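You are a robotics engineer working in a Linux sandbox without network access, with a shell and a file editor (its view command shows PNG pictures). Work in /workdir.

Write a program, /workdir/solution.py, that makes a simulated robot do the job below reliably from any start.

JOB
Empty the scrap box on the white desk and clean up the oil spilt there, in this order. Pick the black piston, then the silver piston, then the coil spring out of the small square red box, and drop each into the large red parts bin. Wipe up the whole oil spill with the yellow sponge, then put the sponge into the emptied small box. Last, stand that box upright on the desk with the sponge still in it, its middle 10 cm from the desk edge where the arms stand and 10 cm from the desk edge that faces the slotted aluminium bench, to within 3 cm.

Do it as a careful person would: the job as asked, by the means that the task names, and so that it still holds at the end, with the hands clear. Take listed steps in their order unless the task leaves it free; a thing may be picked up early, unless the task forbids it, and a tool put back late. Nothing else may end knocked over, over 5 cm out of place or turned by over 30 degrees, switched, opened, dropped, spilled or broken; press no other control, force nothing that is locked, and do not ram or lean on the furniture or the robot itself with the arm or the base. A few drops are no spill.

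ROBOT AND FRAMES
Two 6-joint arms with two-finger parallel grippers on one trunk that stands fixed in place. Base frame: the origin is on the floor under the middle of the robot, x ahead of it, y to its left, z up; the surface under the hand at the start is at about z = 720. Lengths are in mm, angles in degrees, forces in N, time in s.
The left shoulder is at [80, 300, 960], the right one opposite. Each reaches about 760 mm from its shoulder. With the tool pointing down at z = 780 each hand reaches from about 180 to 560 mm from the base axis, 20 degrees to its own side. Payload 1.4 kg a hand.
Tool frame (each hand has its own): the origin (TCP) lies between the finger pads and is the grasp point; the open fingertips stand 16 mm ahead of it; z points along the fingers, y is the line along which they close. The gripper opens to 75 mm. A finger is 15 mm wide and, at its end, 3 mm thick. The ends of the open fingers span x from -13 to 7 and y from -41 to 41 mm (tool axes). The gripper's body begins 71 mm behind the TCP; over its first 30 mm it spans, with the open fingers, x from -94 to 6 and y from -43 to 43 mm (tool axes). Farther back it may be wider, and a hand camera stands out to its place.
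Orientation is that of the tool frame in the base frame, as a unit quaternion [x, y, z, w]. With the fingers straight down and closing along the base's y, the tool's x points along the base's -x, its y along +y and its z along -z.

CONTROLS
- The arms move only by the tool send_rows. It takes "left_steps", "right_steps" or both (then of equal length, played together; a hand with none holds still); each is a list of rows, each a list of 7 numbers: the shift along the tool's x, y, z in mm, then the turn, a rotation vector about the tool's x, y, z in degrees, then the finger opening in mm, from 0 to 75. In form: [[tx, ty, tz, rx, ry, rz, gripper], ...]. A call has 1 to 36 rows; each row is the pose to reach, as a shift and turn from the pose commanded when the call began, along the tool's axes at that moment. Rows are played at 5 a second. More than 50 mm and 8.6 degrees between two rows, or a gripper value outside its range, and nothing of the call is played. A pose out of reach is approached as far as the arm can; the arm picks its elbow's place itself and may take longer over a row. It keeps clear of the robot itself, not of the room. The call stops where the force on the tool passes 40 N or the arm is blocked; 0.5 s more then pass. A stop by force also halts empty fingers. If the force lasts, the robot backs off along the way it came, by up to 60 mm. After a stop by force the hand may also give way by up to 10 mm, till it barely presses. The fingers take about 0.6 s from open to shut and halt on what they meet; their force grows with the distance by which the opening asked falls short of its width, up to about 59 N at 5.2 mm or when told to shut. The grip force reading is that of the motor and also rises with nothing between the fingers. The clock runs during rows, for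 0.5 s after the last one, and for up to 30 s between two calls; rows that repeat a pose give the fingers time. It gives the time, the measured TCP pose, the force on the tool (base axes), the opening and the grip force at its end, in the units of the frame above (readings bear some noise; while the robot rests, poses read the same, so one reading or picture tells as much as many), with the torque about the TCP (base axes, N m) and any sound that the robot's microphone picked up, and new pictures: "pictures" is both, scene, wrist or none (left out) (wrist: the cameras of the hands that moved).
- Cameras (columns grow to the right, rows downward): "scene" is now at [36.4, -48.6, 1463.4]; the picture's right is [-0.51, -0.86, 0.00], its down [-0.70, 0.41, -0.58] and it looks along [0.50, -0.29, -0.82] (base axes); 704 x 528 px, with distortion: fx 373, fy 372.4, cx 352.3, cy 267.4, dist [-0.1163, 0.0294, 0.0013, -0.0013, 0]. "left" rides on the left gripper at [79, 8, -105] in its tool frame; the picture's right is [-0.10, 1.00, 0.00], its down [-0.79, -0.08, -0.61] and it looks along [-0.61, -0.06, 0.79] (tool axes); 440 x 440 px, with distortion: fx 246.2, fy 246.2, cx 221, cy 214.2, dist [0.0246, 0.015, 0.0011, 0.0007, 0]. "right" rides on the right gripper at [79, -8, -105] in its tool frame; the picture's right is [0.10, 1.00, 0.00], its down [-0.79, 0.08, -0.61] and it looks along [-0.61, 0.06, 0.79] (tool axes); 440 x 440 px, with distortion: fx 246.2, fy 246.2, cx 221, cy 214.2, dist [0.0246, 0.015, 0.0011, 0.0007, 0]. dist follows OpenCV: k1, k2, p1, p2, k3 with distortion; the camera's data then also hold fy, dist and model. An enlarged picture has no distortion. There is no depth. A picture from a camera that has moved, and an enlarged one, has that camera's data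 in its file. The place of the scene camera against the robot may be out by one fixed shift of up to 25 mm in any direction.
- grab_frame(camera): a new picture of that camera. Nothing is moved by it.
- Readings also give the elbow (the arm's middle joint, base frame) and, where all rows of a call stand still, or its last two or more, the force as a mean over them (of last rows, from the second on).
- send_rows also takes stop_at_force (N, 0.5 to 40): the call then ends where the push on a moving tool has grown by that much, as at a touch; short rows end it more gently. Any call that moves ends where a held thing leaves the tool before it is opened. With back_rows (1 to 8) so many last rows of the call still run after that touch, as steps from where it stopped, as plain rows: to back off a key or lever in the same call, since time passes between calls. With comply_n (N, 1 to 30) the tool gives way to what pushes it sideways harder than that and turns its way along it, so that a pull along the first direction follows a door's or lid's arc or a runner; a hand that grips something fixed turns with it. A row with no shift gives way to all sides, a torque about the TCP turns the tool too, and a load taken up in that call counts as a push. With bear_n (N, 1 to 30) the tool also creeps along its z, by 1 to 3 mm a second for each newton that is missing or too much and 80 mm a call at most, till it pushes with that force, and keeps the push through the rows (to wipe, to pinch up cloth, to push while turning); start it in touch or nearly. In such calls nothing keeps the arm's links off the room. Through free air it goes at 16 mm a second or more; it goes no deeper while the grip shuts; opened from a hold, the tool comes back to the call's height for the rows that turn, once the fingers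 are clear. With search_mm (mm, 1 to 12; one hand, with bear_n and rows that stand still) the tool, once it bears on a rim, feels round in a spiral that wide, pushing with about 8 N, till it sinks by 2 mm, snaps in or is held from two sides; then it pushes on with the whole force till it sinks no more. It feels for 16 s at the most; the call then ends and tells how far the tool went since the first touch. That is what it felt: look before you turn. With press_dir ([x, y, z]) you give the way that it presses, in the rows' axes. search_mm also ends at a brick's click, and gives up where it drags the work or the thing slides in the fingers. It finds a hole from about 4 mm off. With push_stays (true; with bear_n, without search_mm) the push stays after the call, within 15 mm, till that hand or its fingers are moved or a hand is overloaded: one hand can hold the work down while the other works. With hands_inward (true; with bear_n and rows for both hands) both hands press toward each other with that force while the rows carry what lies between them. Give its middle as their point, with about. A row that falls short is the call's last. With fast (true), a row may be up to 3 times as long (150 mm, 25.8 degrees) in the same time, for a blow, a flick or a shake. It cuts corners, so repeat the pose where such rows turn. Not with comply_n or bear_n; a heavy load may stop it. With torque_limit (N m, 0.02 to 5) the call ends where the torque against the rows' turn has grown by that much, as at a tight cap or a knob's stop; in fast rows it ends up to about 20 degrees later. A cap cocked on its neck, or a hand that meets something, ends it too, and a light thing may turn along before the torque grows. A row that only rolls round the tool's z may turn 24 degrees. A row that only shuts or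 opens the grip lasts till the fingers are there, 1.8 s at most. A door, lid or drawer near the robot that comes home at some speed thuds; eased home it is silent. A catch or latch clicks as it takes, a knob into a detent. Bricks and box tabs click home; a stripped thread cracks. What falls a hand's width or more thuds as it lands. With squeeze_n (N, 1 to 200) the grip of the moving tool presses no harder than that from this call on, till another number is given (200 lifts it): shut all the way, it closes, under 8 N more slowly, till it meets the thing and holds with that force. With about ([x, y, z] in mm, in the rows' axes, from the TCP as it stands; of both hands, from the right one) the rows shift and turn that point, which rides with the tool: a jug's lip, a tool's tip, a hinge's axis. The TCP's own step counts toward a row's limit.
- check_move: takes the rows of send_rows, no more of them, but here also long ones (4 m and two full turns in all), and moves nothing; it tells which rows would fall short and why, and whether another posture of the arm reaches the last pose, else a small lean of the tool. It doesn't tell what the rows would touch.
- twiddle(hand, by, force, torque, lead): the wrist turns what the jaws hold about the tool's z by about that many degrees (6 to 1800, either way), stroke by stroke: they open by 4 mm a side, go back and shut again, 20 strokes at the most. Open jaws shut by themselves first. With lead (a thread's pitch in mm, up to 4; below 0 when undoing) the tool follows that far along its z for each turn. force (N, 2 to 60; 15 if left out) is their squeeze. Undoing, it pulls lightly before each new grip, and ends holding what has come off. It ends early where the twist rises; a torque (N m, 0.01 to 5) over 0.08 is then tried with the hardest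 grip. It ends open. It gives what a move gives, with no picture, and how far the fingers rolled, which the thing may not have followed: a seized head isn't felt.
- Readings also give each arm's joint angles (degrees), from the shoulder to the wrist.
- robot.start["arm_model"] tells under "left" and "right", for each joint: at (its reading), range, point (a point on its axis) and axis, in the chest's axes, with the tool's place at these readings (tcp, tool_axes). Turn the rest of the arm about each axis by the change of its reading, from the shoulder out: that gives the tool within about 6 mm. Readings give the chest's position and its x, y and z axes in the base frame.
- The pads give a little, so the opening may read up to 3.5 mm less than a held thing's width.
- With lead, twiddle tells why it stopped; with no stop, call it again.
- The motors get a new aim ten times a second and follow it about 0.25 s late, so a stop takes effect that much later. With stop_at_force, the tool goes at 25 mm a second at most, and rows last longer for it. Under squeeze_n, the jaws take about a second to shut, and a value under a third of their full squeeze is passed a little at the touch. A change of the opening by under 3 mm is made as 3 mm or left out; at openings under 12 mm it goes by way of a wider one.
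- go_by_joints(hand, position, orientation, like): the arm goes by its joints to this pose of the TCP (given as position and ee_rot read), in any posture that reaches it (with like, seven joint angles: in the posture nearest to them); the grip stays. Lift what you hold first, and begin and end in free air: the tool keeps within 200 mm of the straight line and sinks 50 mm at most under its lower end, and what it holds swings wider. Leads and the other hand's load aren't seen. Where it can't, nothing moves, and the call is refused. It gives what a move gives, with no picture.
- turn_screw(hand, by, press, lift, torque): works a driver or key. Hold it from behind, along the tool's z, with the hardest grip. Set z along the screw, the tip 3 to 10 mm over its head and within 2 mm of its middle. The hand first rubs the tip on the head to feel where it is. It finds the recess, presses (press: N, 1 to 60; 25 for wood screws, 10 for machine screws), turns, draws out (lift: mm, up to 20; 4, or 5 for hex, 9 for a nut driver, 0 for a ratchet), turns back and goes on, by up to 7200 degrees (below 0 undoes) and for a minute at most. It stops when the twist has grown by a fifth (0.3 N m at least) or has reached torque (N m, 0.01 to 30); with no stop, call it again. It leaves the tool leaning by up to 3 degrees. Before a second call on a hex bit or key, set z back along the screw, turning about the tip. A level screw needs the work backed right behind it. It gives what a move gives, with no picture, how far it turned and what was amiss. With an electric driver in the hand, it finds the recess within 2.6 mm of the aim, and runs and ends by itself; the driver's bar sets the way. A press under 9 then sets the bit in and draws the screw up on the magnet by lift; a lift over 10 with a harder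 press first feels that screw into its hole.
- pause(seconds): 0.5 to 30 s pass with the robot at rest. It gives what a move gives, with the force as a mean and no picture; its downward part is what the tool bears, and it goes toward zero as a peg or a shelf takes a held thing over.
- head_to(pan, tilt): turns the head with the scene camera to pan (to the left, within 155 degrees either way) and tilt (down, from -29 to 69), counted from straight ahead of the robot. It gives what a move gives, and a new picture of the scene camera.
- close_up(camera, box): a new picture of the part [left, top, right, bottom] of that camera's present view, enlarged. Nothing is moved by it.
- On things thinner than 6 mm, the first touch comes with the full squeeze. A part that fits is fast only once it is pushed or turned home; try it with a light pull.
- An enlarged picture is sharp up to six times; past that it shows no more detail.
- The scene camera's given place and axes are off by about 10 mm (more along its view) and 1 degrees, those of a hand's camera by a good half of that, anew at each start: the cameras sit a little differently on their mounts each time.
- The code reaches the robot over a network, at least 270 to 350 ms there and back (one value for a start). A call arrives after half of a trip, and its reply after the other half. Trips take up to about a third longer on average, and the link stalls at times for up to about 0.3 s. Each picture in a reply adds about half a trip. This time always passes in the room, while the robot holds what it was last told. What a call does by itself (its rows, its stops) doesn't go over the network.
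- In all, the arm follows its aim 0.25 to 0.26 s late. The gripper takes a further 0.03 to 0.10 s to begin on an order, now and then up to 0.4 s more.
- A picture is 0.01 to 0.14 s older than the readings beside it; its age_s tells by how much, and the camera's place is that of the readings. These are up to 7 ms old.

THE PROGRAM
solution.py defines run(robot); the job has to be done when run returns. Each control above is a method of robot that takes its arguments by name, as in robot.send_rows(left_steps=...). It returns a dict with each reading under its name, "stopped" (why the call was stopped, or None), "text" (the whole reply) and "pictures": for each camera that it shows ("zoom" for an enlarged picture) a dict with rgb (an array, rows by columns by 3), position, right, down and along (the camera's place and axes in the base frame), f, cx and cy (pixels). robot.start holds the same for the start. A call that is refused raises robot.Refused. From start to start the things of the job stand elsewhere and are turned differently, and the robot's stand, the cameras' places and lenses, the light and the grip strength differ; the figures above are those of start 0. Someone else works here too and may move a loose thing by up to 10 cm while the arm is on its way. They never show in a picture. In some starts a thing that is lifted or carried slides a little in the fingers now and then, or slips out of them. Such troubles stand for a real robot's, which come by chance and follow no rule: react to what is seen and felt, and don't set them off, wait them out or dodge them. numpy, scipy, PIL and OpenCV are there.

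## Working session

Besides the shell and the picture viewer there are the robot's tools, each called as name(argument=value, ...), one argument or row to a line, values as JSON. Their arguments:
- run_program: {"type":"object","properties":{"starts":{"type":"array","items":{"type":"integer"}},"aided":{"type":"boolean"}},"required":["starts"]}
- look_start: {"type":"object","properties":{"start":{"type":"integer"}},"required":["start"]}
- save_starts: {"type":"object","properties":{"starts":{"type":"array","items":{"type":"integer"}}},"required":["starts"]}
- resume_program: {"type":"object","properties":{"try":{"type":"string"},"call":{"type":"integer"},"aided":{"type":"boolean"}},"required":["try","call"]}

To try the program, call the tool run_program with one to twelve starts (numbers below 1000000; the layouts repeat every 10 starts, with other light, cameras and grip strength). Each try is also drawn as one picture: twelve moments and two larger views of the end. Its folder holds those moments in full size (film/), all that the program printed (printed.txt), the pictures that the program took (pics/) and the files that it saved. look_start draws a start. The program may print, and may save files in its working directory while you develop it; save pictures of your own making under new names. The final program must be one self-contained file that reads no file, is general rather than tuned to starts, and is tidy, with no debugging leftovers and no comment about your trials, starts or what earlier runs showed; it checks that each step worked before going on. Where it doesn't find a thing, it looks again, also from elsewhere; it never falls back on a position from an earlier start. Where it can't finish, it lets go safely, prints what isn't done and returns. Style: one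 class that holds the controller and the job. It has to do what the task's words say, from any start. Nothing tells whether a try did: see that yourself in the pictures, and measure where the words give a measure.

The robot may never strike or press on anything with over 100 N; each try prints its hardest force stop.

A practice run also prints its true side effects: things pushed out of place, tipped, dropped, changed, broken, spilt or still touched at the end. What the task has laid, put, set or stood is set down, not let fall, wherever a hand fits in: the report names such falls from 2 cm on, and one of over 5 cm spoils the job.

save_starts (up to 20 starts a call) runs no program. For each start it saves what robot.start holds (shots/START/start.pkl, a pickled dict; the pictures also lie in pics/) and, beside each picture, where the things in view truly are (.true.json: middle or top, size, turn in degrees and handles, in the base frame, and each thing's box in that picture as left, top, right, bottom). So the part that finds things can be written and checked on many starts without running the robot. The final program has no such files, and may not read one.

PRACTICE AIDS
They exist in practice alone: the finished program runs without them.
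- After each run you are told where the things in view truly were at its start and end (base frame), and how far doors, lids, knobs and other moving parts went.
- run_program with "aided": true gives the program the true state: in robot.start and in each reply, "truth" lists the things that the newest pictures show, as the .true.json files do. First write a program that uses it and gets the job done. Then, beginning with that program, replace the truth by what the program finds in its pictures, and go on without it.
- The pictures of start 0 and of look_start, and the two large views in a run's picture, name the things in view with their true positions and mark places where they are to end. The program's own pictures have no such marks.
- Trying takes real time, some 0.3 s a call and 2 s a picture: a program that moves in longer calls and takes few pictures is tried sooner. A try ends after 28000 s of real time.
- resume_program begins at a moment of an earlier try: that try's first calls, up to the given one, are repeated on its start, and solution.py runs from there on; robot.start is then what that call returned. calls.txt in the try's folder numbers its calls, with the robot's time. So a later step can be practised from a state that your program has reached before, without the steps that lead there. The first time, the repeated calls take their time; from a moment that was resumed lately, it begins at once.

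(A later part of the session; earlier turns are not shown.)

run_program(
  starts=[105,106,109,110,111,112,113,114,115,116,117,118],
  aided=true,
)

```text
start 105: the program ran to its end; ended at 391 s after 152 calls; force stops 0; side effects: none; picture: runs/022_start105/film.png
truly, at the start (base frame, mm): large piston middle [484.0, -317.0, 735.0], turned 98.0 degrees; parts bin middle [757.0, -109.0, 782.0], turned 166.0 degrees; small piston middle [447.0, -288.0, 735.0], turned 98.0 degrees; sponge middle [420.0, -220.0, 731.0]; reject box middle [466.0, -303.0, 740.0], turned 98.0 degrees; white desk top [620.0, -200.0, 720.0], turned -180.0 degrees; barrel tray middle [480.0, 620.0, 805.0], turned -180.0 degrees; cap pusher middle [755.0, 367.0, 840.0], slid to 0.0 (shut 0.0, open 74.0); sticky note middle [576.0, -709.0, 744.0], turned -89.0 degrees
truly, at the end (base frame, mm): parts bin middle [757.0, -109.0, 782.0], turned 166.0 degrees; sponge middle [452.0, -118.0, 735.0]; reject box middle [454.0, -118.0, 740.0], turned 101.0 degrees; white desk top [620.0, -200.0, 720.0], turned -180.0 degrees; narrow-bore barrel middle [480.0, 564.0, 816.0], turned 79.0 degrees; wide-bore barrel middle [536.0, 564.0, 816.0], turned 42.0 degrees; barrel tray middle [480.0, 620.0, 805.0], turned -180.0 degrees; cap pusher middle [755.0, 367.0, 840.0], slid to 0.0 (shut 0.0, open 74.0); space bar middle [651.0, -570.0, 744.0], slid to -0.0 (shut 0.0, open 2.0)
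truly, parts that move: cap pusher slides from 0 (shut) to 74 (open) mm: 0 at the start, 0 to 0 on the way, 0 at the end; space bar slides from 0 (shut) to 2 (open) mm: -0 at the start, -0 to -0 on the way, -0 at the end; escape key slides from 0 (shut) to 2 (open) mm: -0 at the start, -0 to -0 on the way, -0 at the end; enter key slides from 0 (shut) to 2 (open) mm: -0 at the start, -0 to -0 on the way, -0 at the end
The job is done.

start 106: the program ran to its end; ended at 351 s after 145 calls; force stops 0; side effects: none; picture: runs/022_start106/film.png
truly, at the start (base frame, mm): large piston middle [488.0, -324.0, 735.0], turned 127.0 degrees; parts bin middle [693.0, -255.0, 782.0], turned 1.0 degrees; coil spring middle [462.0, -344.0, 732.0], turned 126.0 degrees; sponge middle [370.0, -220.0, 731.0]; reject box middle [466.0, -321.0, 740.0], turned 127.0 degrees; white desk top [570.0, -200.0, 720.0], turned -180.0 degrees; wide-bore barrel middle [374.0, 564.0, 816.0], turned 116.0 degrees; narrow-bore barrel middle [430.0, 564.0, 816.0], turned 79.0 degrees; wide-bore barrel middle [486.0, 564.0, 816.0], turned 42.0 degrees; cap pusher middle [705.0, 367.0, 840.0], slid to 0.0 (shut 0.0, open 74.0); narrow-bore barrel middle [430.0, 620.0, 816.0], turned -32.0 degrees; barrel tray middle [430.0, 620.0, 805.0], turned -180.0 degrees; wide-bore barrel middle [486.0, 620.0, 816.0], turned -69.0 degrees; sticky note middle [526.0, -709.0, 744.0], turned -89.0 degrees; wide-bore barrel middle [486.0, 676.0, 816.0], turned -180.0 degrees; space bar middle [601.0, -570.0, 744.0], slid to -0.0 (shut 0.0, open 2.0)
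truly, at the end (base frame, mm): parts bin middle [693.0, -255.0, 782.0], turned 1.0 degrees; sponge middle [404.0, -109.0, 735.0]; reject box middle [406.0, -109.0, 740.0], turned 119.0 degrees; white desk top [570.0, -200.0, 720.0], turned -180.0 degrees; narrow-bore barrel middle [430.0, 564.0, 816.0], turned 79.0 degrees; wide-bore barrel middle [486.0, 564.0, 816.0], turned 42.0 degrees; cap pusher middle [705.0, 367.0, 840.0], slid to 0.0 (shut 0.0, open 74.0); barrel tray middle [430.0, 620.0, 805.0], turned -180.0 degrees; space bar middle [601.0, -570.0, 744.0], slid to -0.0 (shut 0.0, open 2.0); sticky note middle [526.0, -709.0, 744.0], turned -89.0 degrees; laptop middle [619.0, -595.0, 736.0], turned -93.0 degrees
truly, parts that move: cap pusher slides from 0 (shut) to 74 (open) mm: 0 at the start, 0 to 0 on the way, 0 at the end; space bar slides from 0 (shut) to 2 (open) mm: -0 at the start, -0 to -0 on the way, -0 at the end; escape key slides from 0 (shut) to 2 (open) mm: -0 at the start, -0 to -0 on the way, -0 at the end; laptop lid turns from 0 (shut) to 130 (open) degrees: 112 at the start, 112 to 112 on the way, 112 at the end; enter key slides from 0 (shut) to 2 (open) mm: -0 at the start, -0 to -0 on the way, -0 at the end
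The job is done.

start 109: the program ran to its end; ended at 394 s after 164 calls; force stops 0; side effects: none; picture: runs/022_start109/film.png
truly, at the start (base frame, mm): large piston middle [310.0, -360.0, 735.0], turned -41.0 degrees; parts bin middle [635.0, -175.0, 782.0], turned 139.0 degrees; small piston middle [357.0, -358.0, 735.0], turned -42.0 degrees; coil spring middle [332.0, -336.0, 732.0], turned -41.0 degrees; sponge middle [320.0, -220.0, 731.0]; reject box middle [333.0, -359.0, 740.0], turned -41.0 degrees; white desk top [520.0, -200.0, 720.0], turned -180.0 degrees; cap pusher middle [655.0, 367.0, 840.0], slid to 0.0 (shut 0.0, open 74.0); network cable middle [536.0, -128.0, 727.0]; hex bolt middle [614.0, -238.0, 728.0], turned -78.0 degrees; hex bolt middle [641.0, -206.0, 728.0], turned 148.0 degrees; barrel tray middle [380.0, 620.0, 805.0], turned -180.0 degrees; hex bolt middle [669.0, -174.0, 728.0], turned 14.0 degrees; space bar middle [551.0, -570.0, 744.0], slid to -0.0 (shut 0.0, open 2.0); hex bolt middle [696.0, -143.0, 728.0], turned -120.0 degrees; laptop middle [569.0, -595.0, 736.0], turned -93.0 degrees
truly, at the end (base frame, mm): large piston middle [644.0, -230.0, 731.0], turned -18.0 degrees; parts bin middle [635.0, -175.0, 782.0], turned 139.0 degrees; coil spring middle [668.0, -220.0, 732.0], turned 109.0 degrees; sponge middle [365.0, -109.0, 735.0]; reject box middle [365.0, -110.0, 740.0], turned -42.0 degrees; white desk top [520.0, -200.0, 720.0], turned -180.0 degrees; cap pusher middle [655.0, 367.0, 840.0], slid to 0.0 (shut 0.0, open 74.0); barrel tray middle [380.0, 620.0, 805.0], turned -180.0 degrees; space bar middle [551.0, -570.0, 744.0], slid to -0.0 (shut 0.0, open 2.0);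 laptop middle [569.0, -595.0, 736.0], turned -93.0 degrees; large piston middle [788.0, 218.0, 828.0], turned -180.0 degrees; sticky note middle [476.0, -709.0, 744.0], turned -89.0 degrees; small piston middle [788.0, 192.0, 828.0], turned -180.0 degrees; escape key middle [654.0, -453.0, 744.0], slid to -0.0 (shut 0.0, open 2.0); hex bolt middle [614.0, -238.0, 728.0], turned -76.0 degrees; large piston middle [814.0, 218.0, 828.0], turned -180.0 degrees
truly, parts that move: cap pusher slides from 0 (shut) to 74 (open) mm: 0 at the start, 0 to 0 on the way, 0 at the end; space bar slides from 0 (shut) to 2 (open) mm: -0 at the start, -0 to -0 on the way, -0 at the end; escape key slides from 0 (shut) to 2 (open) mm: -0 at the start, -0 to -0 on the way, -0 at the end; enter key slides from 0 (shut) to 2 (open) mm: -0 at the start, -0 to -0 on the way, -0 at the end
The job is done.

start 110: the program ran to its end; ended at 358 s after 145 calls; force stops 0; side effects: none; picture: runs/022_start110/film.png
truly, at the start (base frame, mm): large piston middle [439.0, -233.0, 735.0], turned 163.0 degrees; parts bin middle [630.0, -118.0, 784.0], turned 93.0 degrees; small piston middle [398.0, -255.0, 735.0], turned 163.0 degrees; coil spring middle [429.0, -265.0, 732.0], turned 163.0 degrees; sponge middle [320.0, -170.0, 731.0]; reject box middle [419.0, -244.0, 740.0], turned 163.0 degrees; white desk top [520.0, -150.0, 720.0], turned -180.0 degrees; space bar middle [551.0, -520.0, 744.0], slid to -0.0 (shut 0.0, open 2.0); network cable middle [535.0, -78.0, 727.0]; hex bolt middle [612.0, -143.0, 729.0], turned 102.0 degrees; escape key middle [654.0, -403.0, 744.0], slid to -0.0 (shut 0.0, open 2.0); hex bolt middle [609.0, -93.0, 730.0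], turned 169.0 degrees; hex bolt middle [655.0, -141.0, 729.0], turned -32.0 degrees; laptop middle [569.0, -545.0, 736.0], turned -93.0 degrees; hex bolt middle [652.0, -91.0, 730.0], turned 35.0 degrees; hex bolt middle [696.0, -139.0, 729.0], turned -166.0 degrees
truly, at the end (base frame, mm): parts bin middle [630.0, -118.0, 784.0], turned 93.0 degrees; small piston middle [704.0, -120.0, 739.0], turned 80.0 degrees; coil spring middle [686.0, -63.0, 734.0], turned 137.0 degrees; sponge middle [357.0, -77.0, 735.0]; reject box middle [358.0, -74.0, 740.0], turned 157.0 degrees; white desk top [520.0, -150.0, 720.0], turned -180.0 degrees; cap pusher middle [655.0, 417.0, 840.0], slid to 0.0 (shut 0.0, open 74.0); space bar middle [551.0, -520.0, 744.0], slid to -0.0 (shut 0.0, open 2.0); sticky note middle [476.0, -659.0, 744.0], turned -89.0 degrees; laptop middle [569.0, -545.0, 736.0], turned -93.0 degrees; large piston middle [788.0, 268.0, 828.0], turned -180.0 degrees; small piston middle [788.0, 242.0, 828.0], turned -180.0 degrees; escape key middle [654.0, -403.0, 744.0], slid to -0.0 (shut 0.0, open 2.0); large piston middle [814.0, 268.0, 828.0], turned -180.0 degrees; enter key middle [585.0, -649.0, 744.0], slid to -0.0 (shut 0.0, open 2.0); small piston middle [814.0, 242.0, 828.0], turned -180.0 degrees
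truly, parts that move: space bar slides from 0 (shut) to 2 (open) mm: -0 at the start, -0 to -0 on the way, -0 at the end; escape key slides from 0 (shut) to 2 (open) mm: -0 at the start, -0 to -0 on the way, -0 at the end; cap pusher slides from 0 (shut) to 74 (open) mm: 0 at the start, 0 to 0 on the way, 0 at the end; enter key slides from 0 (shut) to 2 (open) mm: -0 at the start, -0 to -0 on the way, -0 at the end; laptop lid turns from 0 (shut) to 130 (open) degrees: 112 at the start, 112 to 112 on the way, 112 at the end
The job is done.

start 111: the program ran to its end; ended at 343 s after 137 calls; force stops 0; side effects: none; picture: runs/022_start111/film.png
truly, at the start (base frame, mm): large piston middle [332.0, -252.0, 735.0], turned 77.0 degrees; parts bin middle [645.0, -135.0, 782.0], turned 74.0 degrees; small piston middle [307.0, -213.0, 735.0], turned 77.0 degrees; coil spring middle [300.0, -245.0, 732.0], turned 77.0 degrees; sponge middle [320.0, -120.0, 731.0]; reject box middle [320.0, -233.0, 740.0], turned 77.0 degrees; white desk top [520.0, -100.0, 720.0], turned 180.0 degrees; wide-bore barrel middle [324.0, 664.0, 816.0], turned 116.0 degrees; narrow-bore barrel middle [380.0, 664.0, 816.0], turned 79.0 degrees; cap pusher middle [655.0, 467.0, 840.0], slid to 0.0 (shut 0.0, open 74.0); space bar middle [551.0, -470.0, 744.0], slid to -0.0 (shut 0.0, open 2.0); wide-bore barrel middle [436.0, 664.0, 816.0], turned 42.0 degrees
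truly, at the end (base frame, mm): large piston middle [705.0, -100.0, 731.0], turned -47.0 degrees; parts bin middle [645.0, -135.0, 782.0], turned 74.0 degrees; small piston middle [697.0, -127.0, 730.0], turned 95.0 degrees; coil spring middle [738.0, -189.0, 732.0], turned -16.0 degrees; sponge middle [359.0, -17.0, 735.0]; reject box middle [358.0, -15.0, 740.0], turned 72.0 degrees; white desk top [520.0, -100.0, 720.0], turned 180.0 degrees; space bar middle [551.0, -470.0, 744.0], slid to -0.0 (shut 0.0, open 2.0); sticky note middle [475.0, -609.0, 744.0], turned -89.0 degrees; laptop middle [569.0, -495.0, 736.0], turned -93.0 degrees; enter key middle [584.0, -600.0, 744.0], slid to -0.0 (shut 0.0, open 2.0); escape key middle [654.0, -354.0, 744.0], slid to -0.0 (shut 0.0, open 2.0); cap pusher middle [655.0, 467.0, 840.0], slid to 0.0 (shut 0.0, open 74.0); wide-bore barrel middle [436.0, 664.0, 816.0], turned 42.0 degrees
truly, parts that move: cap pusher slides from 0 (shut) to 74 (open) mm: 0 at the start, 0 to 0 on the way, 0 at the end; space bar slides from 0 (shut) to 2 (open) mm: -0 at the start, -0 to -0 on the way, -0 at the end; enter key slides from 0 (shut) to 2 (open) mm: -0 at the start, -0 to -0 on the way, -0 at the end; escape key slides from 0 (shut) to 2 (open) mm: -0 at the start, -0 to -0 on the way, -0 at the end; laptop lid turns from 0 (shut) to 130 (open) degrees: 112 at the start, 112 to 112 on the way, 112 at the end
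The job is done.

start 112: the program ran to its end; ended at 386 s after 148 calls; force stops 0; side effects: none; picture: runs/022_start112/film.png
truly, at the start (base frame, mm): large piston middle [436.0, -215.0, 735.0], turned -144.0 degrees; parts bin middle [640.0, -61.0, 783.0], turned 22.0 degrees; small piston middle [429.0, -261.0, 735.0], turned -144.0 degrees; coil spring middle [456.0, -241.0, 732.0], turned -144.0 degrees; sponge middle [370.0, -170.0, 731.0]; reject box middle [433.0, -237.0, 740.0], turned -144.0 degrees; white desk top [570.0, -150.0, 720.0], turned -180.0 degrees; space bar middle [601.0, -520.0, 744.0], slid to -0.0 (shut 0.0, open 2.0); network cable middle [587.0, -77.0, 727.0]; laptop middle [619.0, -545.0, 736.0], turned -93.0 degrees; barrel tray middle [430.0, 670.0, 805.0], turned -180.0 degrees; enter key middle [635.0, -649.0, 744.0], slid to -0.0 (shut 0.0, open 2.0); large piston middle [838.0, 268.0, 828.0], turned -180.0 degrees; small piston middle [838.0, 242.0, 828.0], turned -180.0 degrees
truly, at the end (base frame, mm): large piston middle [716.0, -93.0, 733.0], turned -117.0 degrees; parts bin middle [640.0, -61.0, 783.0], turned 22.0 degrees; small piston middle [694.0, -42.0, 730.0], turned 126.0 degrees; coil spring middle [673.0, -47.0, 732.0], turned 74.0 degrees; sponge middle [413.0, -69.0, 735.0]; reject box middle [413.0, -69.0, 740.0], turned -144.0 degrees; white desk top [570.0, -150.0, 720.0], turned -180.0 degrees; space bar middle [601.0, -520.0, 744.0], slid to -0.0 (shut 0.0, open 2.0); barrel tray middle [430.0, 670.0, 805.0], turned -180.0 degrees; sticky note middle [526.0, -659.0, 744.0], turned -89.0 degrees; hex bolt middle [639.0, 5.0, 728.0], turned -128.0 degrees; laptop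 middle [619.0, -545.0, 736.0], turned -93.0 degrees; large piston middle [838.0, 268.0, 828.0], turned -180.0 degrees; small piston middle [838.0, 242.0, 828.0], turned -180.0 degrees; network cable middle [587.0, -77.0, 727.0]
truly, parts that move: space bar slides from 0 (shut) to 2 (open) mm: -0 at the start, -0 to -0 on the way, -0 at the end; enter key slides from 0 (shut) to 2 (open) mm: -0 at the start, -0 to -0 on the way, -0 at the end; escape key slides from 0 (shut) to 2 (open) mm: -0 at the start, -0 to -0 on the way, -0 at the end; laptop lid turns from 0 (shut) to 130 (open) degrees: 112 at the start, 112 to 112 on the way, 112 at the end
The job is done.

start 113: the program ran to its end; ended at 427 s after 172 calls; force stops 0; side effects: none; picture: runs/022_start113/film.png
truly, at the start (base frame, mm): large piston middle [509.0, -269.0, 735.0], turned -102.0 degrees; parts bin middle [762.0, -130.0, 782.0], turned 13.0 degrees; small piston middle [534.0, -308.0, 735.0], turned -102.0 degrees; coil spring middle [541.0, -276.0, 732.0], turned -102.0 degrees; sponge middle [420.0, -220.0, 731.0]; reject box middle [521.0, -288.0, 740.0], turned -102.0 degrees; white desk top [620.0, -200.0, 720.0], turned 180.0 degrees; wide-bore barrel middle [424.0, 564.0, 816.0], turned 116.0 degrees; narrow-bore barrel middle [480.0, 564.0, 816.0], turned 79.0 degrees; wide-bore barrel middle [424.0, 620.0, 816.0], turned 5.0 degrees; wide-bore barrel middle [536.0, 564.0, 816.0], turned 42.0 degrees; narrow-bore barrel middle [480.0, 620.0, 816.0], turned -32.0 degrees; barrel tray middle [480.0, 620.0, 805.0], turned 180.0 degrees
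truly, at the end (base frame, mm): parts bin middle [762.0, -130.0, 782.0], turned 13.0 degrees; sponge middle [466.0, -113.0, 735.0]; reject box middle [465.0, -119.0, 740.0], turned -97.0 degrees; white desk top [620.0, -200.0, 720.0], turned 180.0 degrees; wide-bore barrel middle [424.0, 564.0, 816.0], turned 116.0 degrees; narrow-bore barrel middle [480.0, 564.0, 816.0], turned 79.0 degrees; wide-bore barrel middle [536.0, 564.0, 816.0], turned 42.0 degrees; narrow-bore barrel middle [480.0, 620.0, 816.0], turned -32.0 degrees; barrel tray middle [480.0, 620.0, 805.0], turned 180.0 degrees; space bar middle [651.0, -570.0, 744.0], slid to -0.0 (shut 0.0, open 2.0)
truly, parts that move: space bar slides from 0 (shut) to 2 (open) mm: -0 at the start, -0 to -0 on the way, -0 at the end; escape key slides from 0 (shut) to 2 (open) mm: -0 at the start, -0 to -0 on the way, -0 at the end; enter key slides from 0 (shut) to 2 (open) mm: -0 at the start, -0 to -0 on the way, -0 at the end
The job is done.

start 114: the program ran to its end; ended at 367 s after 143 calls; force stops 0; side effects: none; picture: runs/022_start114/film.png
truly, at the start (base frame, mm): large piston middle [348.0, -223.0, 735.0], turned -173.0 degrees; parts bin middle [622.0, -133.0, 784.0], turned -141.0 degrees; small piston middle [319.0, -260.0, 735.0], turned -173.0 degrees; coil spring middle [352.0, -256.0, 732.0], turned -173.0 degrees; sponge middle [320.0, -170.0, 731.0]; reject box middle [334.0, -241.0, 740.0], turned -173.0 degrees; white desk top [520.0, -150.0, 720.0], turned 180.0 degrees; wide-bore barrel middle [436.0, 614.0, 816.0], turned 42.0 degrees; cap pusher middle [655.0, 417.0, 840.0], slid to 0.0 (shut 0.0, open 74.0); barrel tray middle [380.0, 670.0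, 805.0], turned 180.0 degrees; network cable middle [536.0, -78.0, 727.0]
truly, at the end (base frame, mm): large piston middle [711.0, -164.0, 735.0], turned 56.0 degrees; parts bin middle [622.0, -133.0, 784.0], turned -141.0 degrees; sponge middle [345.0, -578.0, 731.0]; reject box middle [344.0, -242.0, 740.0], turned -171.0 degrees; white desk top [520.0, -150.0, 720.0], turned 180.0 degrees; space bar middle [551.0, -520.0, 744.0], slid to -0.0 (shut 0.0, open 2.0); sticky note middle [475.0, -659.0, 744.0], turned -89.0 degrees; laptop middle [569.0, -545.0, 736.0], turned -93.0 degrees; wide-bore barrel middle [436.0, 614.0, 816.0], turned 42.0 degrees; escape key middle [654.0, -404.0, 744.0], slid to -0.0 (shut 0.0, open 2.0); cap pusher middle [655.0, 417.0, 840.0], slid to 0.0 (shut 0.0, open 74.0); barrel tray middle [380.0, 670.0, 805.0], turned 180.0 degrees
truly, parts that move: cap pusher slides from 0 (shut) to 74 (open) mm: 0 at the start, 0 to 0 on the way, 0 at the end; space bar slides from 0 (shut) to 2 (open) mm: -0 at the start, -0 to -0 on the way, -0 at the end; enter key slides from 0 (shut) to 2 (open) mm: -0 at the start, -0 to -0 on the way, -0 at the end; escape key slides from 0 (shut) to 2 (open) mm: -0 at the start, -0 to -0 on the way, -0 at the end; laptop lid turns from 0 (shut) to 130 (open) degrees: 112 at the start, 112 to 112 on the way, 112 at the end
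Stopped, as some oil doesn't come off. Not done: wipe up the oil; put the sponge into the small box; stand the small box at the desk's corner.

start 115: the program ran to its end; ended at 377 s after 150 calls; force stops 0; side effects: none; picture: runs/022_start115/film.png
truly, at the start (base frame, mm): large piston middle [484.0, -317.0, 735.0], turned 98.0 degrees; parts bin middle [757.0, -109.0, 782.0], turned 166.0 degrees; small piston middle [447.0, -288.0, 735.0], turned 98.0 degrees; coil spring middle [451.0, -321.0, 732.0], turned 98.0 degrees; sponge middle [420.0, -220.0, 731.0]; reject box middle [466.0, -303.0, 740.0], turned 98.0 degrees; white desk top [620.0, -200.0, 720.0], turned -180.0 degrees; wide-bore barrel middle [424.0, 564.0, 816.0], turned 116.0 degrees; narrow-bore barrel middle [480.0, 564.0, 816.0], turned 79.0 degrees; wide-bore barrel middle [536.0, 564.0, 816.0], turned 42.0 degrees; wide-bore barrel middle [424.0, 620.0, 816.0], turned 5.0 degrees; narrow-bore barrel middle [480.0, 620.0, 816.0], turned -32.0 degrees; barrel tray middle [480.0, 620.0, 805.0], turned -180.0 degrees; wide-bore barrel middle [536.0, 620.0, 816.0], turned -69.0 degrees; cap pusher middle [755.0, 367.0, 840.0], slid to 0.0 (shut 0.0, open 74.0); narrow-bore barrel middle [480.0, 676.0, 816.0], turned -143.0 degrees
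truly, at the end (base frame, mm): parts bin middle [757.0, -109.0, 782.0], turned 166.0 degrees; sponge middle [455.0, -116.0, 735.0]; reject box middle [455.0, -117.0, 740.0], turned 101.0 degrees; white desk top [620.0, -200.0, 720.0], turned -180.0 degrees; wide-bore barrel middle [424.0, 564.0, 816.0], turned 116.0 degrees; narrow-bore barrel middle [480.0, 564.0, 816.0], turned 79.0 degrees; wide-bore barrel middle [536.0, 564.0, 816.0], turned 42.0 degrees; narrow-bore barrel middle [480.0, 620.0, 816.0], turned -32.0 degrees; barrel tray middle [480.0, 620.0, 805.0], turned -180.0 degrees; wide-bore barrel middle [536.0, 620.0, 816.0], turned -69.0 degrees; cap pusher middle [755.0, 367.0, 840.0], slid to 0.0 (shut 0.0, open 74.0); space bar middle [651.0, -570.0, 744.0], slid to -0.0 (shut 0.0, open 2.0)
truly, parts that move: cap pusher slides from 0 (shut) to 74 (open) mm: 0 at the start, 0 to 0 on the way, 0 at the end; space bar slides from 0 (shut) to 2 (open) mm: -0 at the start, -0 to -0 on the way, -0 at the end; escape key slides from 0 (shut) to 2 (open) mm: -0 at the start, -0 to -0 on the way, -0 at the end; enter key slides from 0 (shut) to 2 (open) mm: -0 at the start, -0 to -0 on the way, -0 at the end
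The job is done.

start 116: the program ran to its end; ended at 346 s after 143 calls; force stops 0; side effects: none; picture: runs/022_start116/film.png
truly, at the start (base frame, mm): large piston middle [488.0, -324.0, 735.0], turned 127.0 degrees; parts bin middle [693.0, -255.0, 782.0], turned 1.0 degrees; coil spring middle [462.0, -344.0, 732.0], turned 126.0 degrees; sponge middle [370.0, -220.0, 731.0]; reject box middle [466.0, -321.0, 740.0], turned 127.0 degrees; white desk top [570.0, -200.0, 720.0], turned -180.0 degrees; wide-bore barrel middle [374.0, 564.0, 816.0], turned 116.0 degrees; narrow-bore barrel middle [430.0, 564.0, 816.0], turned 79.0 degrees; wide-bore barrel middle [486.0, 564.0, 816.0], turned 42.0 degrees; cap pusher middle [705.0, 367.0, 840.0], slid to 0.0 (shut 0.0, open 74.0); narrow-bore barrel middle [430.0, 620.0, 816.0], turned -32.0 degrees; barrel tray middle [430.0, 620.0, 805.0], turned -180.0 degrees; wide-bore barrel middle [486.0, 620.0, 816.0], turned -69.0 degrees; air shut-off valve middle [153.0, 545.0, 911.0], turned to 90.0 degrees (shut 0.0, open 90.0); sticky note middle [526.0, -709.0, 744.0], turned -89.0 degrees; pressure knob middle [90.0, 545.0, 920.0], turned to 180.0 degrees (shut 0.0, open 240.0)
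truly, at the end (base frame, mm): parts bin middle [693.0, -255.0, 782.0], turned 1.0 degrees; sponge middle [408.0, -112.0, 735.0]; reject box middle [408.0, -111.0, 740.0], turned 134.0 degrees; white desk top [570.0, -200.0, 720.0], turned -180.0 degrees; wide-bore barrel middle [374.0, 564.0, 816.0], turned 116.0 degrees; narrow-bore barrel middle [430.0, 564.0, 816.0], turned 79.0 degrees; wide-bore barrel middle [486.0, 564.0, 816.0], turned 42.0 degrees; cap pusher middle [705.0, 367.0, 840.0], slid to 0.0 (shut 0.0, open 74.0); wide-bore barrel middle [374.0, 620.0, 816.0], turned 5.0 degrees; narrow-bore barrel middle [430.0, 620.0, 816.0], turned -32.0 degrees; barrel tray middle [430.0, 620.0, 805.0], turned -180.0 degrees; wide-bore barrel middle [486.0, 620.0, 816.0], turned -69.0 degrees; space bar middle [601.0, -570.0, 744.0], slid to -0.0 (shut 0.0, open 2.0); sticky note middle [526.0, -709.0, 744.0], turned -89.0 degrees; laptop middle [619.0, -595.0, 736.0], turned -93.0 degrees
truly, parts that move: cap pusher slides from 0 (shut) to 74 (open) mm: 0 at the start, 0 to 0 on the way, 0 at the end; air shut-off valve turns from 0 (shut) to 90 (open) degrees: 90 at the start, 90 to 90 on the way, 90 at the end; pressure knob turns from 0 (shut) to 240 (open) degrees: 180 at the start, 180 to 180 on the way, 180 at the end; space bar slides from 0 (shut) to 2 (open) mm: -0 at the start, -0 to -0 on the way, -0 at the end; escape key slides from 0 (shut) to 2 (open) mm: -0 at the start, -0 to -0 on the way, -0 at the end; enter key slides from 0 (shut) to 2 (open) mm: -0 at the start, -0 to -0 on the way, -0 at the end
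The job is done.

start 117: the program ran to its end; ended at 363 s after 147 calls; force stops 0; side effects: none; picture: runs/022_start117/film.png
truly, at the start (base frame, mm): large piston middle [326.0, -243.0, 735.0], turned 74.0 degrees; parts bin middle [654.0, -112.0, 782.0], turned -8.0 degrees; small piston middle [303.0, -202.0, 735.0], turned 74.0 degrees; coil spring middle [294.0, -234.0, 732.0], turned 74.0 degrees; sponge middle [320.0, -120.0, 731.0]; reject box middle [315.0, -223.0, 740.0], turned 74.0 degrees; white desk top [520.0, -100.0, 720.0], turned -180.0 degrees; space bar middle [551.0, -470.0, 744.0], slid to -0.0 (shut 0.0, open 2.0); escape key middle [654.0, -353.0, 744.0], slid to -0.0 (shut 0.0, open 2.0); laptop middle [569.0, -495.0, 736.0], turned -93.0 degrees; hex bolt middle [669.0, -180.0, 728.0], turned 160.0 degrees; network cable middle [536.0, -28.0, 727.0]; sticky note middle [476.0, -609.0, 744.0], turned -89.0 degrees; enter key middle [585.0, -599.0, 744.0], slid to -0.0 (shut 0.0, open 2.0); small piston middle [788.0, 292.0, 828.0], turned -180.0 degrees; large piston middle [788.0, 318.0, 828.0], turned -180.0 degrees
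truly, at the end (base frame, mm): large piston middle [699.0, -81.0, 738.0], turned 124.0 degrees; parts bin middle [654.0, -112.0, 782.0], turned -8.0 degrees; small piston middle [708.0, -112.0, 730.0], turned -22.0 degrees; sponge middle [363.0, -10.0, 735.0]; reject box middle [362.0, -12.0, 740.0], turned 76.0 degrees; white desk top [520.0, -100.0, 720.0], turned -180.0 degrees; space bar middle [551.0, -470.0, 744.0], slid to -0.0 (shut 0.0, open 2.0); sticky note middle [476.0, -609.0, 744.0], turned -89.0 degrees; laptop middle [569.0, -495.0, 736.0], turned -93.0 degrees; network cable middle [536.0, -28.0, 727.0]; small piston middle [788.0, 292.0, 828.0], turned -180.0 degrees; large piston middle [788.0, 318.0, 828.0], turned -180.0 degrees; enter key middle [585.0, -599.0, 744.0], slid to -0.0 (shut 0.0, open 2.0); escape key middle [654.0, -353.0, 744.0], slid to -0.0 (shut 0.0, open 2.0); small piston middle [814.0, 292.0, 828.0], turned -180.0 degrees; large piston middle [814.0, 318.0, 828.0], turned -180.0 degrees
truly, parts that move: space bar slides from 0 (shut) to 2 (open) mm: -0 at the start, -0 to -0 on the way, -0 at the end; escape key slides from 0 (shut) to 2 (open) mm: -0 at the start, -0 to -0 on the way, -0 at the end; enter key slides from 0 (shut) to 2 (open) mm: -0 at the start, -0 to -0 on the way, -0 at the end; laptop lid turns from 0 (shut) to 130 (open) degrees: 112 at the start, 112 to 112 on the way, 112 at the end
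The job is done.

start 118: the program ran to its end; ended at 353 s after 149 calls; force stops 0; side effects: none; picture: runs/022_start118/film.png
truly, at the start (base frame, mm): large piston middle [445.0, -304.0, 735.0], turned 81.0 degrees; parts bin middle [743.0, -130.0, 782.0], turned 147.0 degrees; small piston middle [418.0, -266.0, 735.0], turned 81.0 degrees; coil spring middle [413.0, -299.0, 732.0], turned 81.0 degrees; sponge middle [420.0, -170.0, 731.0]; reject box middle [432.0, -286.0, 740.0], turned 81.0 degrees; white desk top [620.0, -150.0, 720.0], turned -180.0 degrees; wide-bore barrel middle [424.0, 614.0, 816.0], turned 116.0 degrees; narrow-bore barrel middle [480.0, 614.0, 816.0], turned 79.0 degrees; wide-bore barrel middle [536.0, 614.0, 816.0], turned 42.0 degrees
truly, at the end (base frame, mm): parts bin middle [743.0, -130.0, 782.0], turned 147.0 degrees; sponge middle [457.0, -77.0, 735.0]; reject box middle [457.0, -75.0, 740.0], turned 88.0 degrees; white desk top [620.0, -150.0, 720.0], turned -180.0 degrees; wide-bore barrel middle [424.0, 614.0, 816.0], turned 116.0 degrees; space bar middle [651.0, -520.0, 744.0], slid to -0.0 (shut 0.0, open 2.0); narrow-bore barrel middle [480.0, 614.0, 816.0], turned 79.0 degrees; sticky note middle [576.0, -659.0, 744.0], turned -89.0 degrees; wide-bore barrel middle [536.0, 614.0, 816.0], turned 42.0 degrees
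truly, parts that move: space bar slides from 0 (shut) to 2 (open) mm: -0 at the start, -0 to -0 on the way, -0 at the end; escape key slides from 0 (shut) to 2 (open) mm: -0 at the start, -0 to -0 on the way, -0 at the end; enter key slides from 0 (shut) to 2 (open) mm: -0 at the start, -0 to -0 on the way, -0 at the end; laptop lid turns from 0 (shut) to 130 (open) degrees: 112 at the start, 112 to 112 on the way, 112 at the end
The job is done.
```

```bash
cd /workdir && python3 summ.py runs/022_*
```

```text
022_start105 152 P D - P D - P D - S W sits L B down
022_start106 145 P D - P D - P D - STOP#97:left S W sits L B down
022_start109 164 P D - P D - P D - STOP#91:left S W sits L B down B down
022_start110 145 P D - P D - P D - STOP#92:left S W sits L B down
022_start111 137 P D - P D - P D - STOP#89:left S STOP#94:left STOP#95:left W sits L B down
022_start112 148 P D - P D - P D - STOP#94:left S W sits L B down
022_start113 172 P D - P D - P D - S W sits L B down
022_start114 143 P D - P D - MOVED#68:box[5. 0. 0.] MOVED#69:box[4. 1. 0.] P D - S W W W W W W W W W W
022_start115 150 P D - P D - P D - S W sits L B down
022_start116 143 P D - P D - P D - S W sits L B down
022_start117 147 P D - P D - P D - STOP#94:left S W sits L B down
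022_start118 149 P D - P D - P D - S W sits L B down
```

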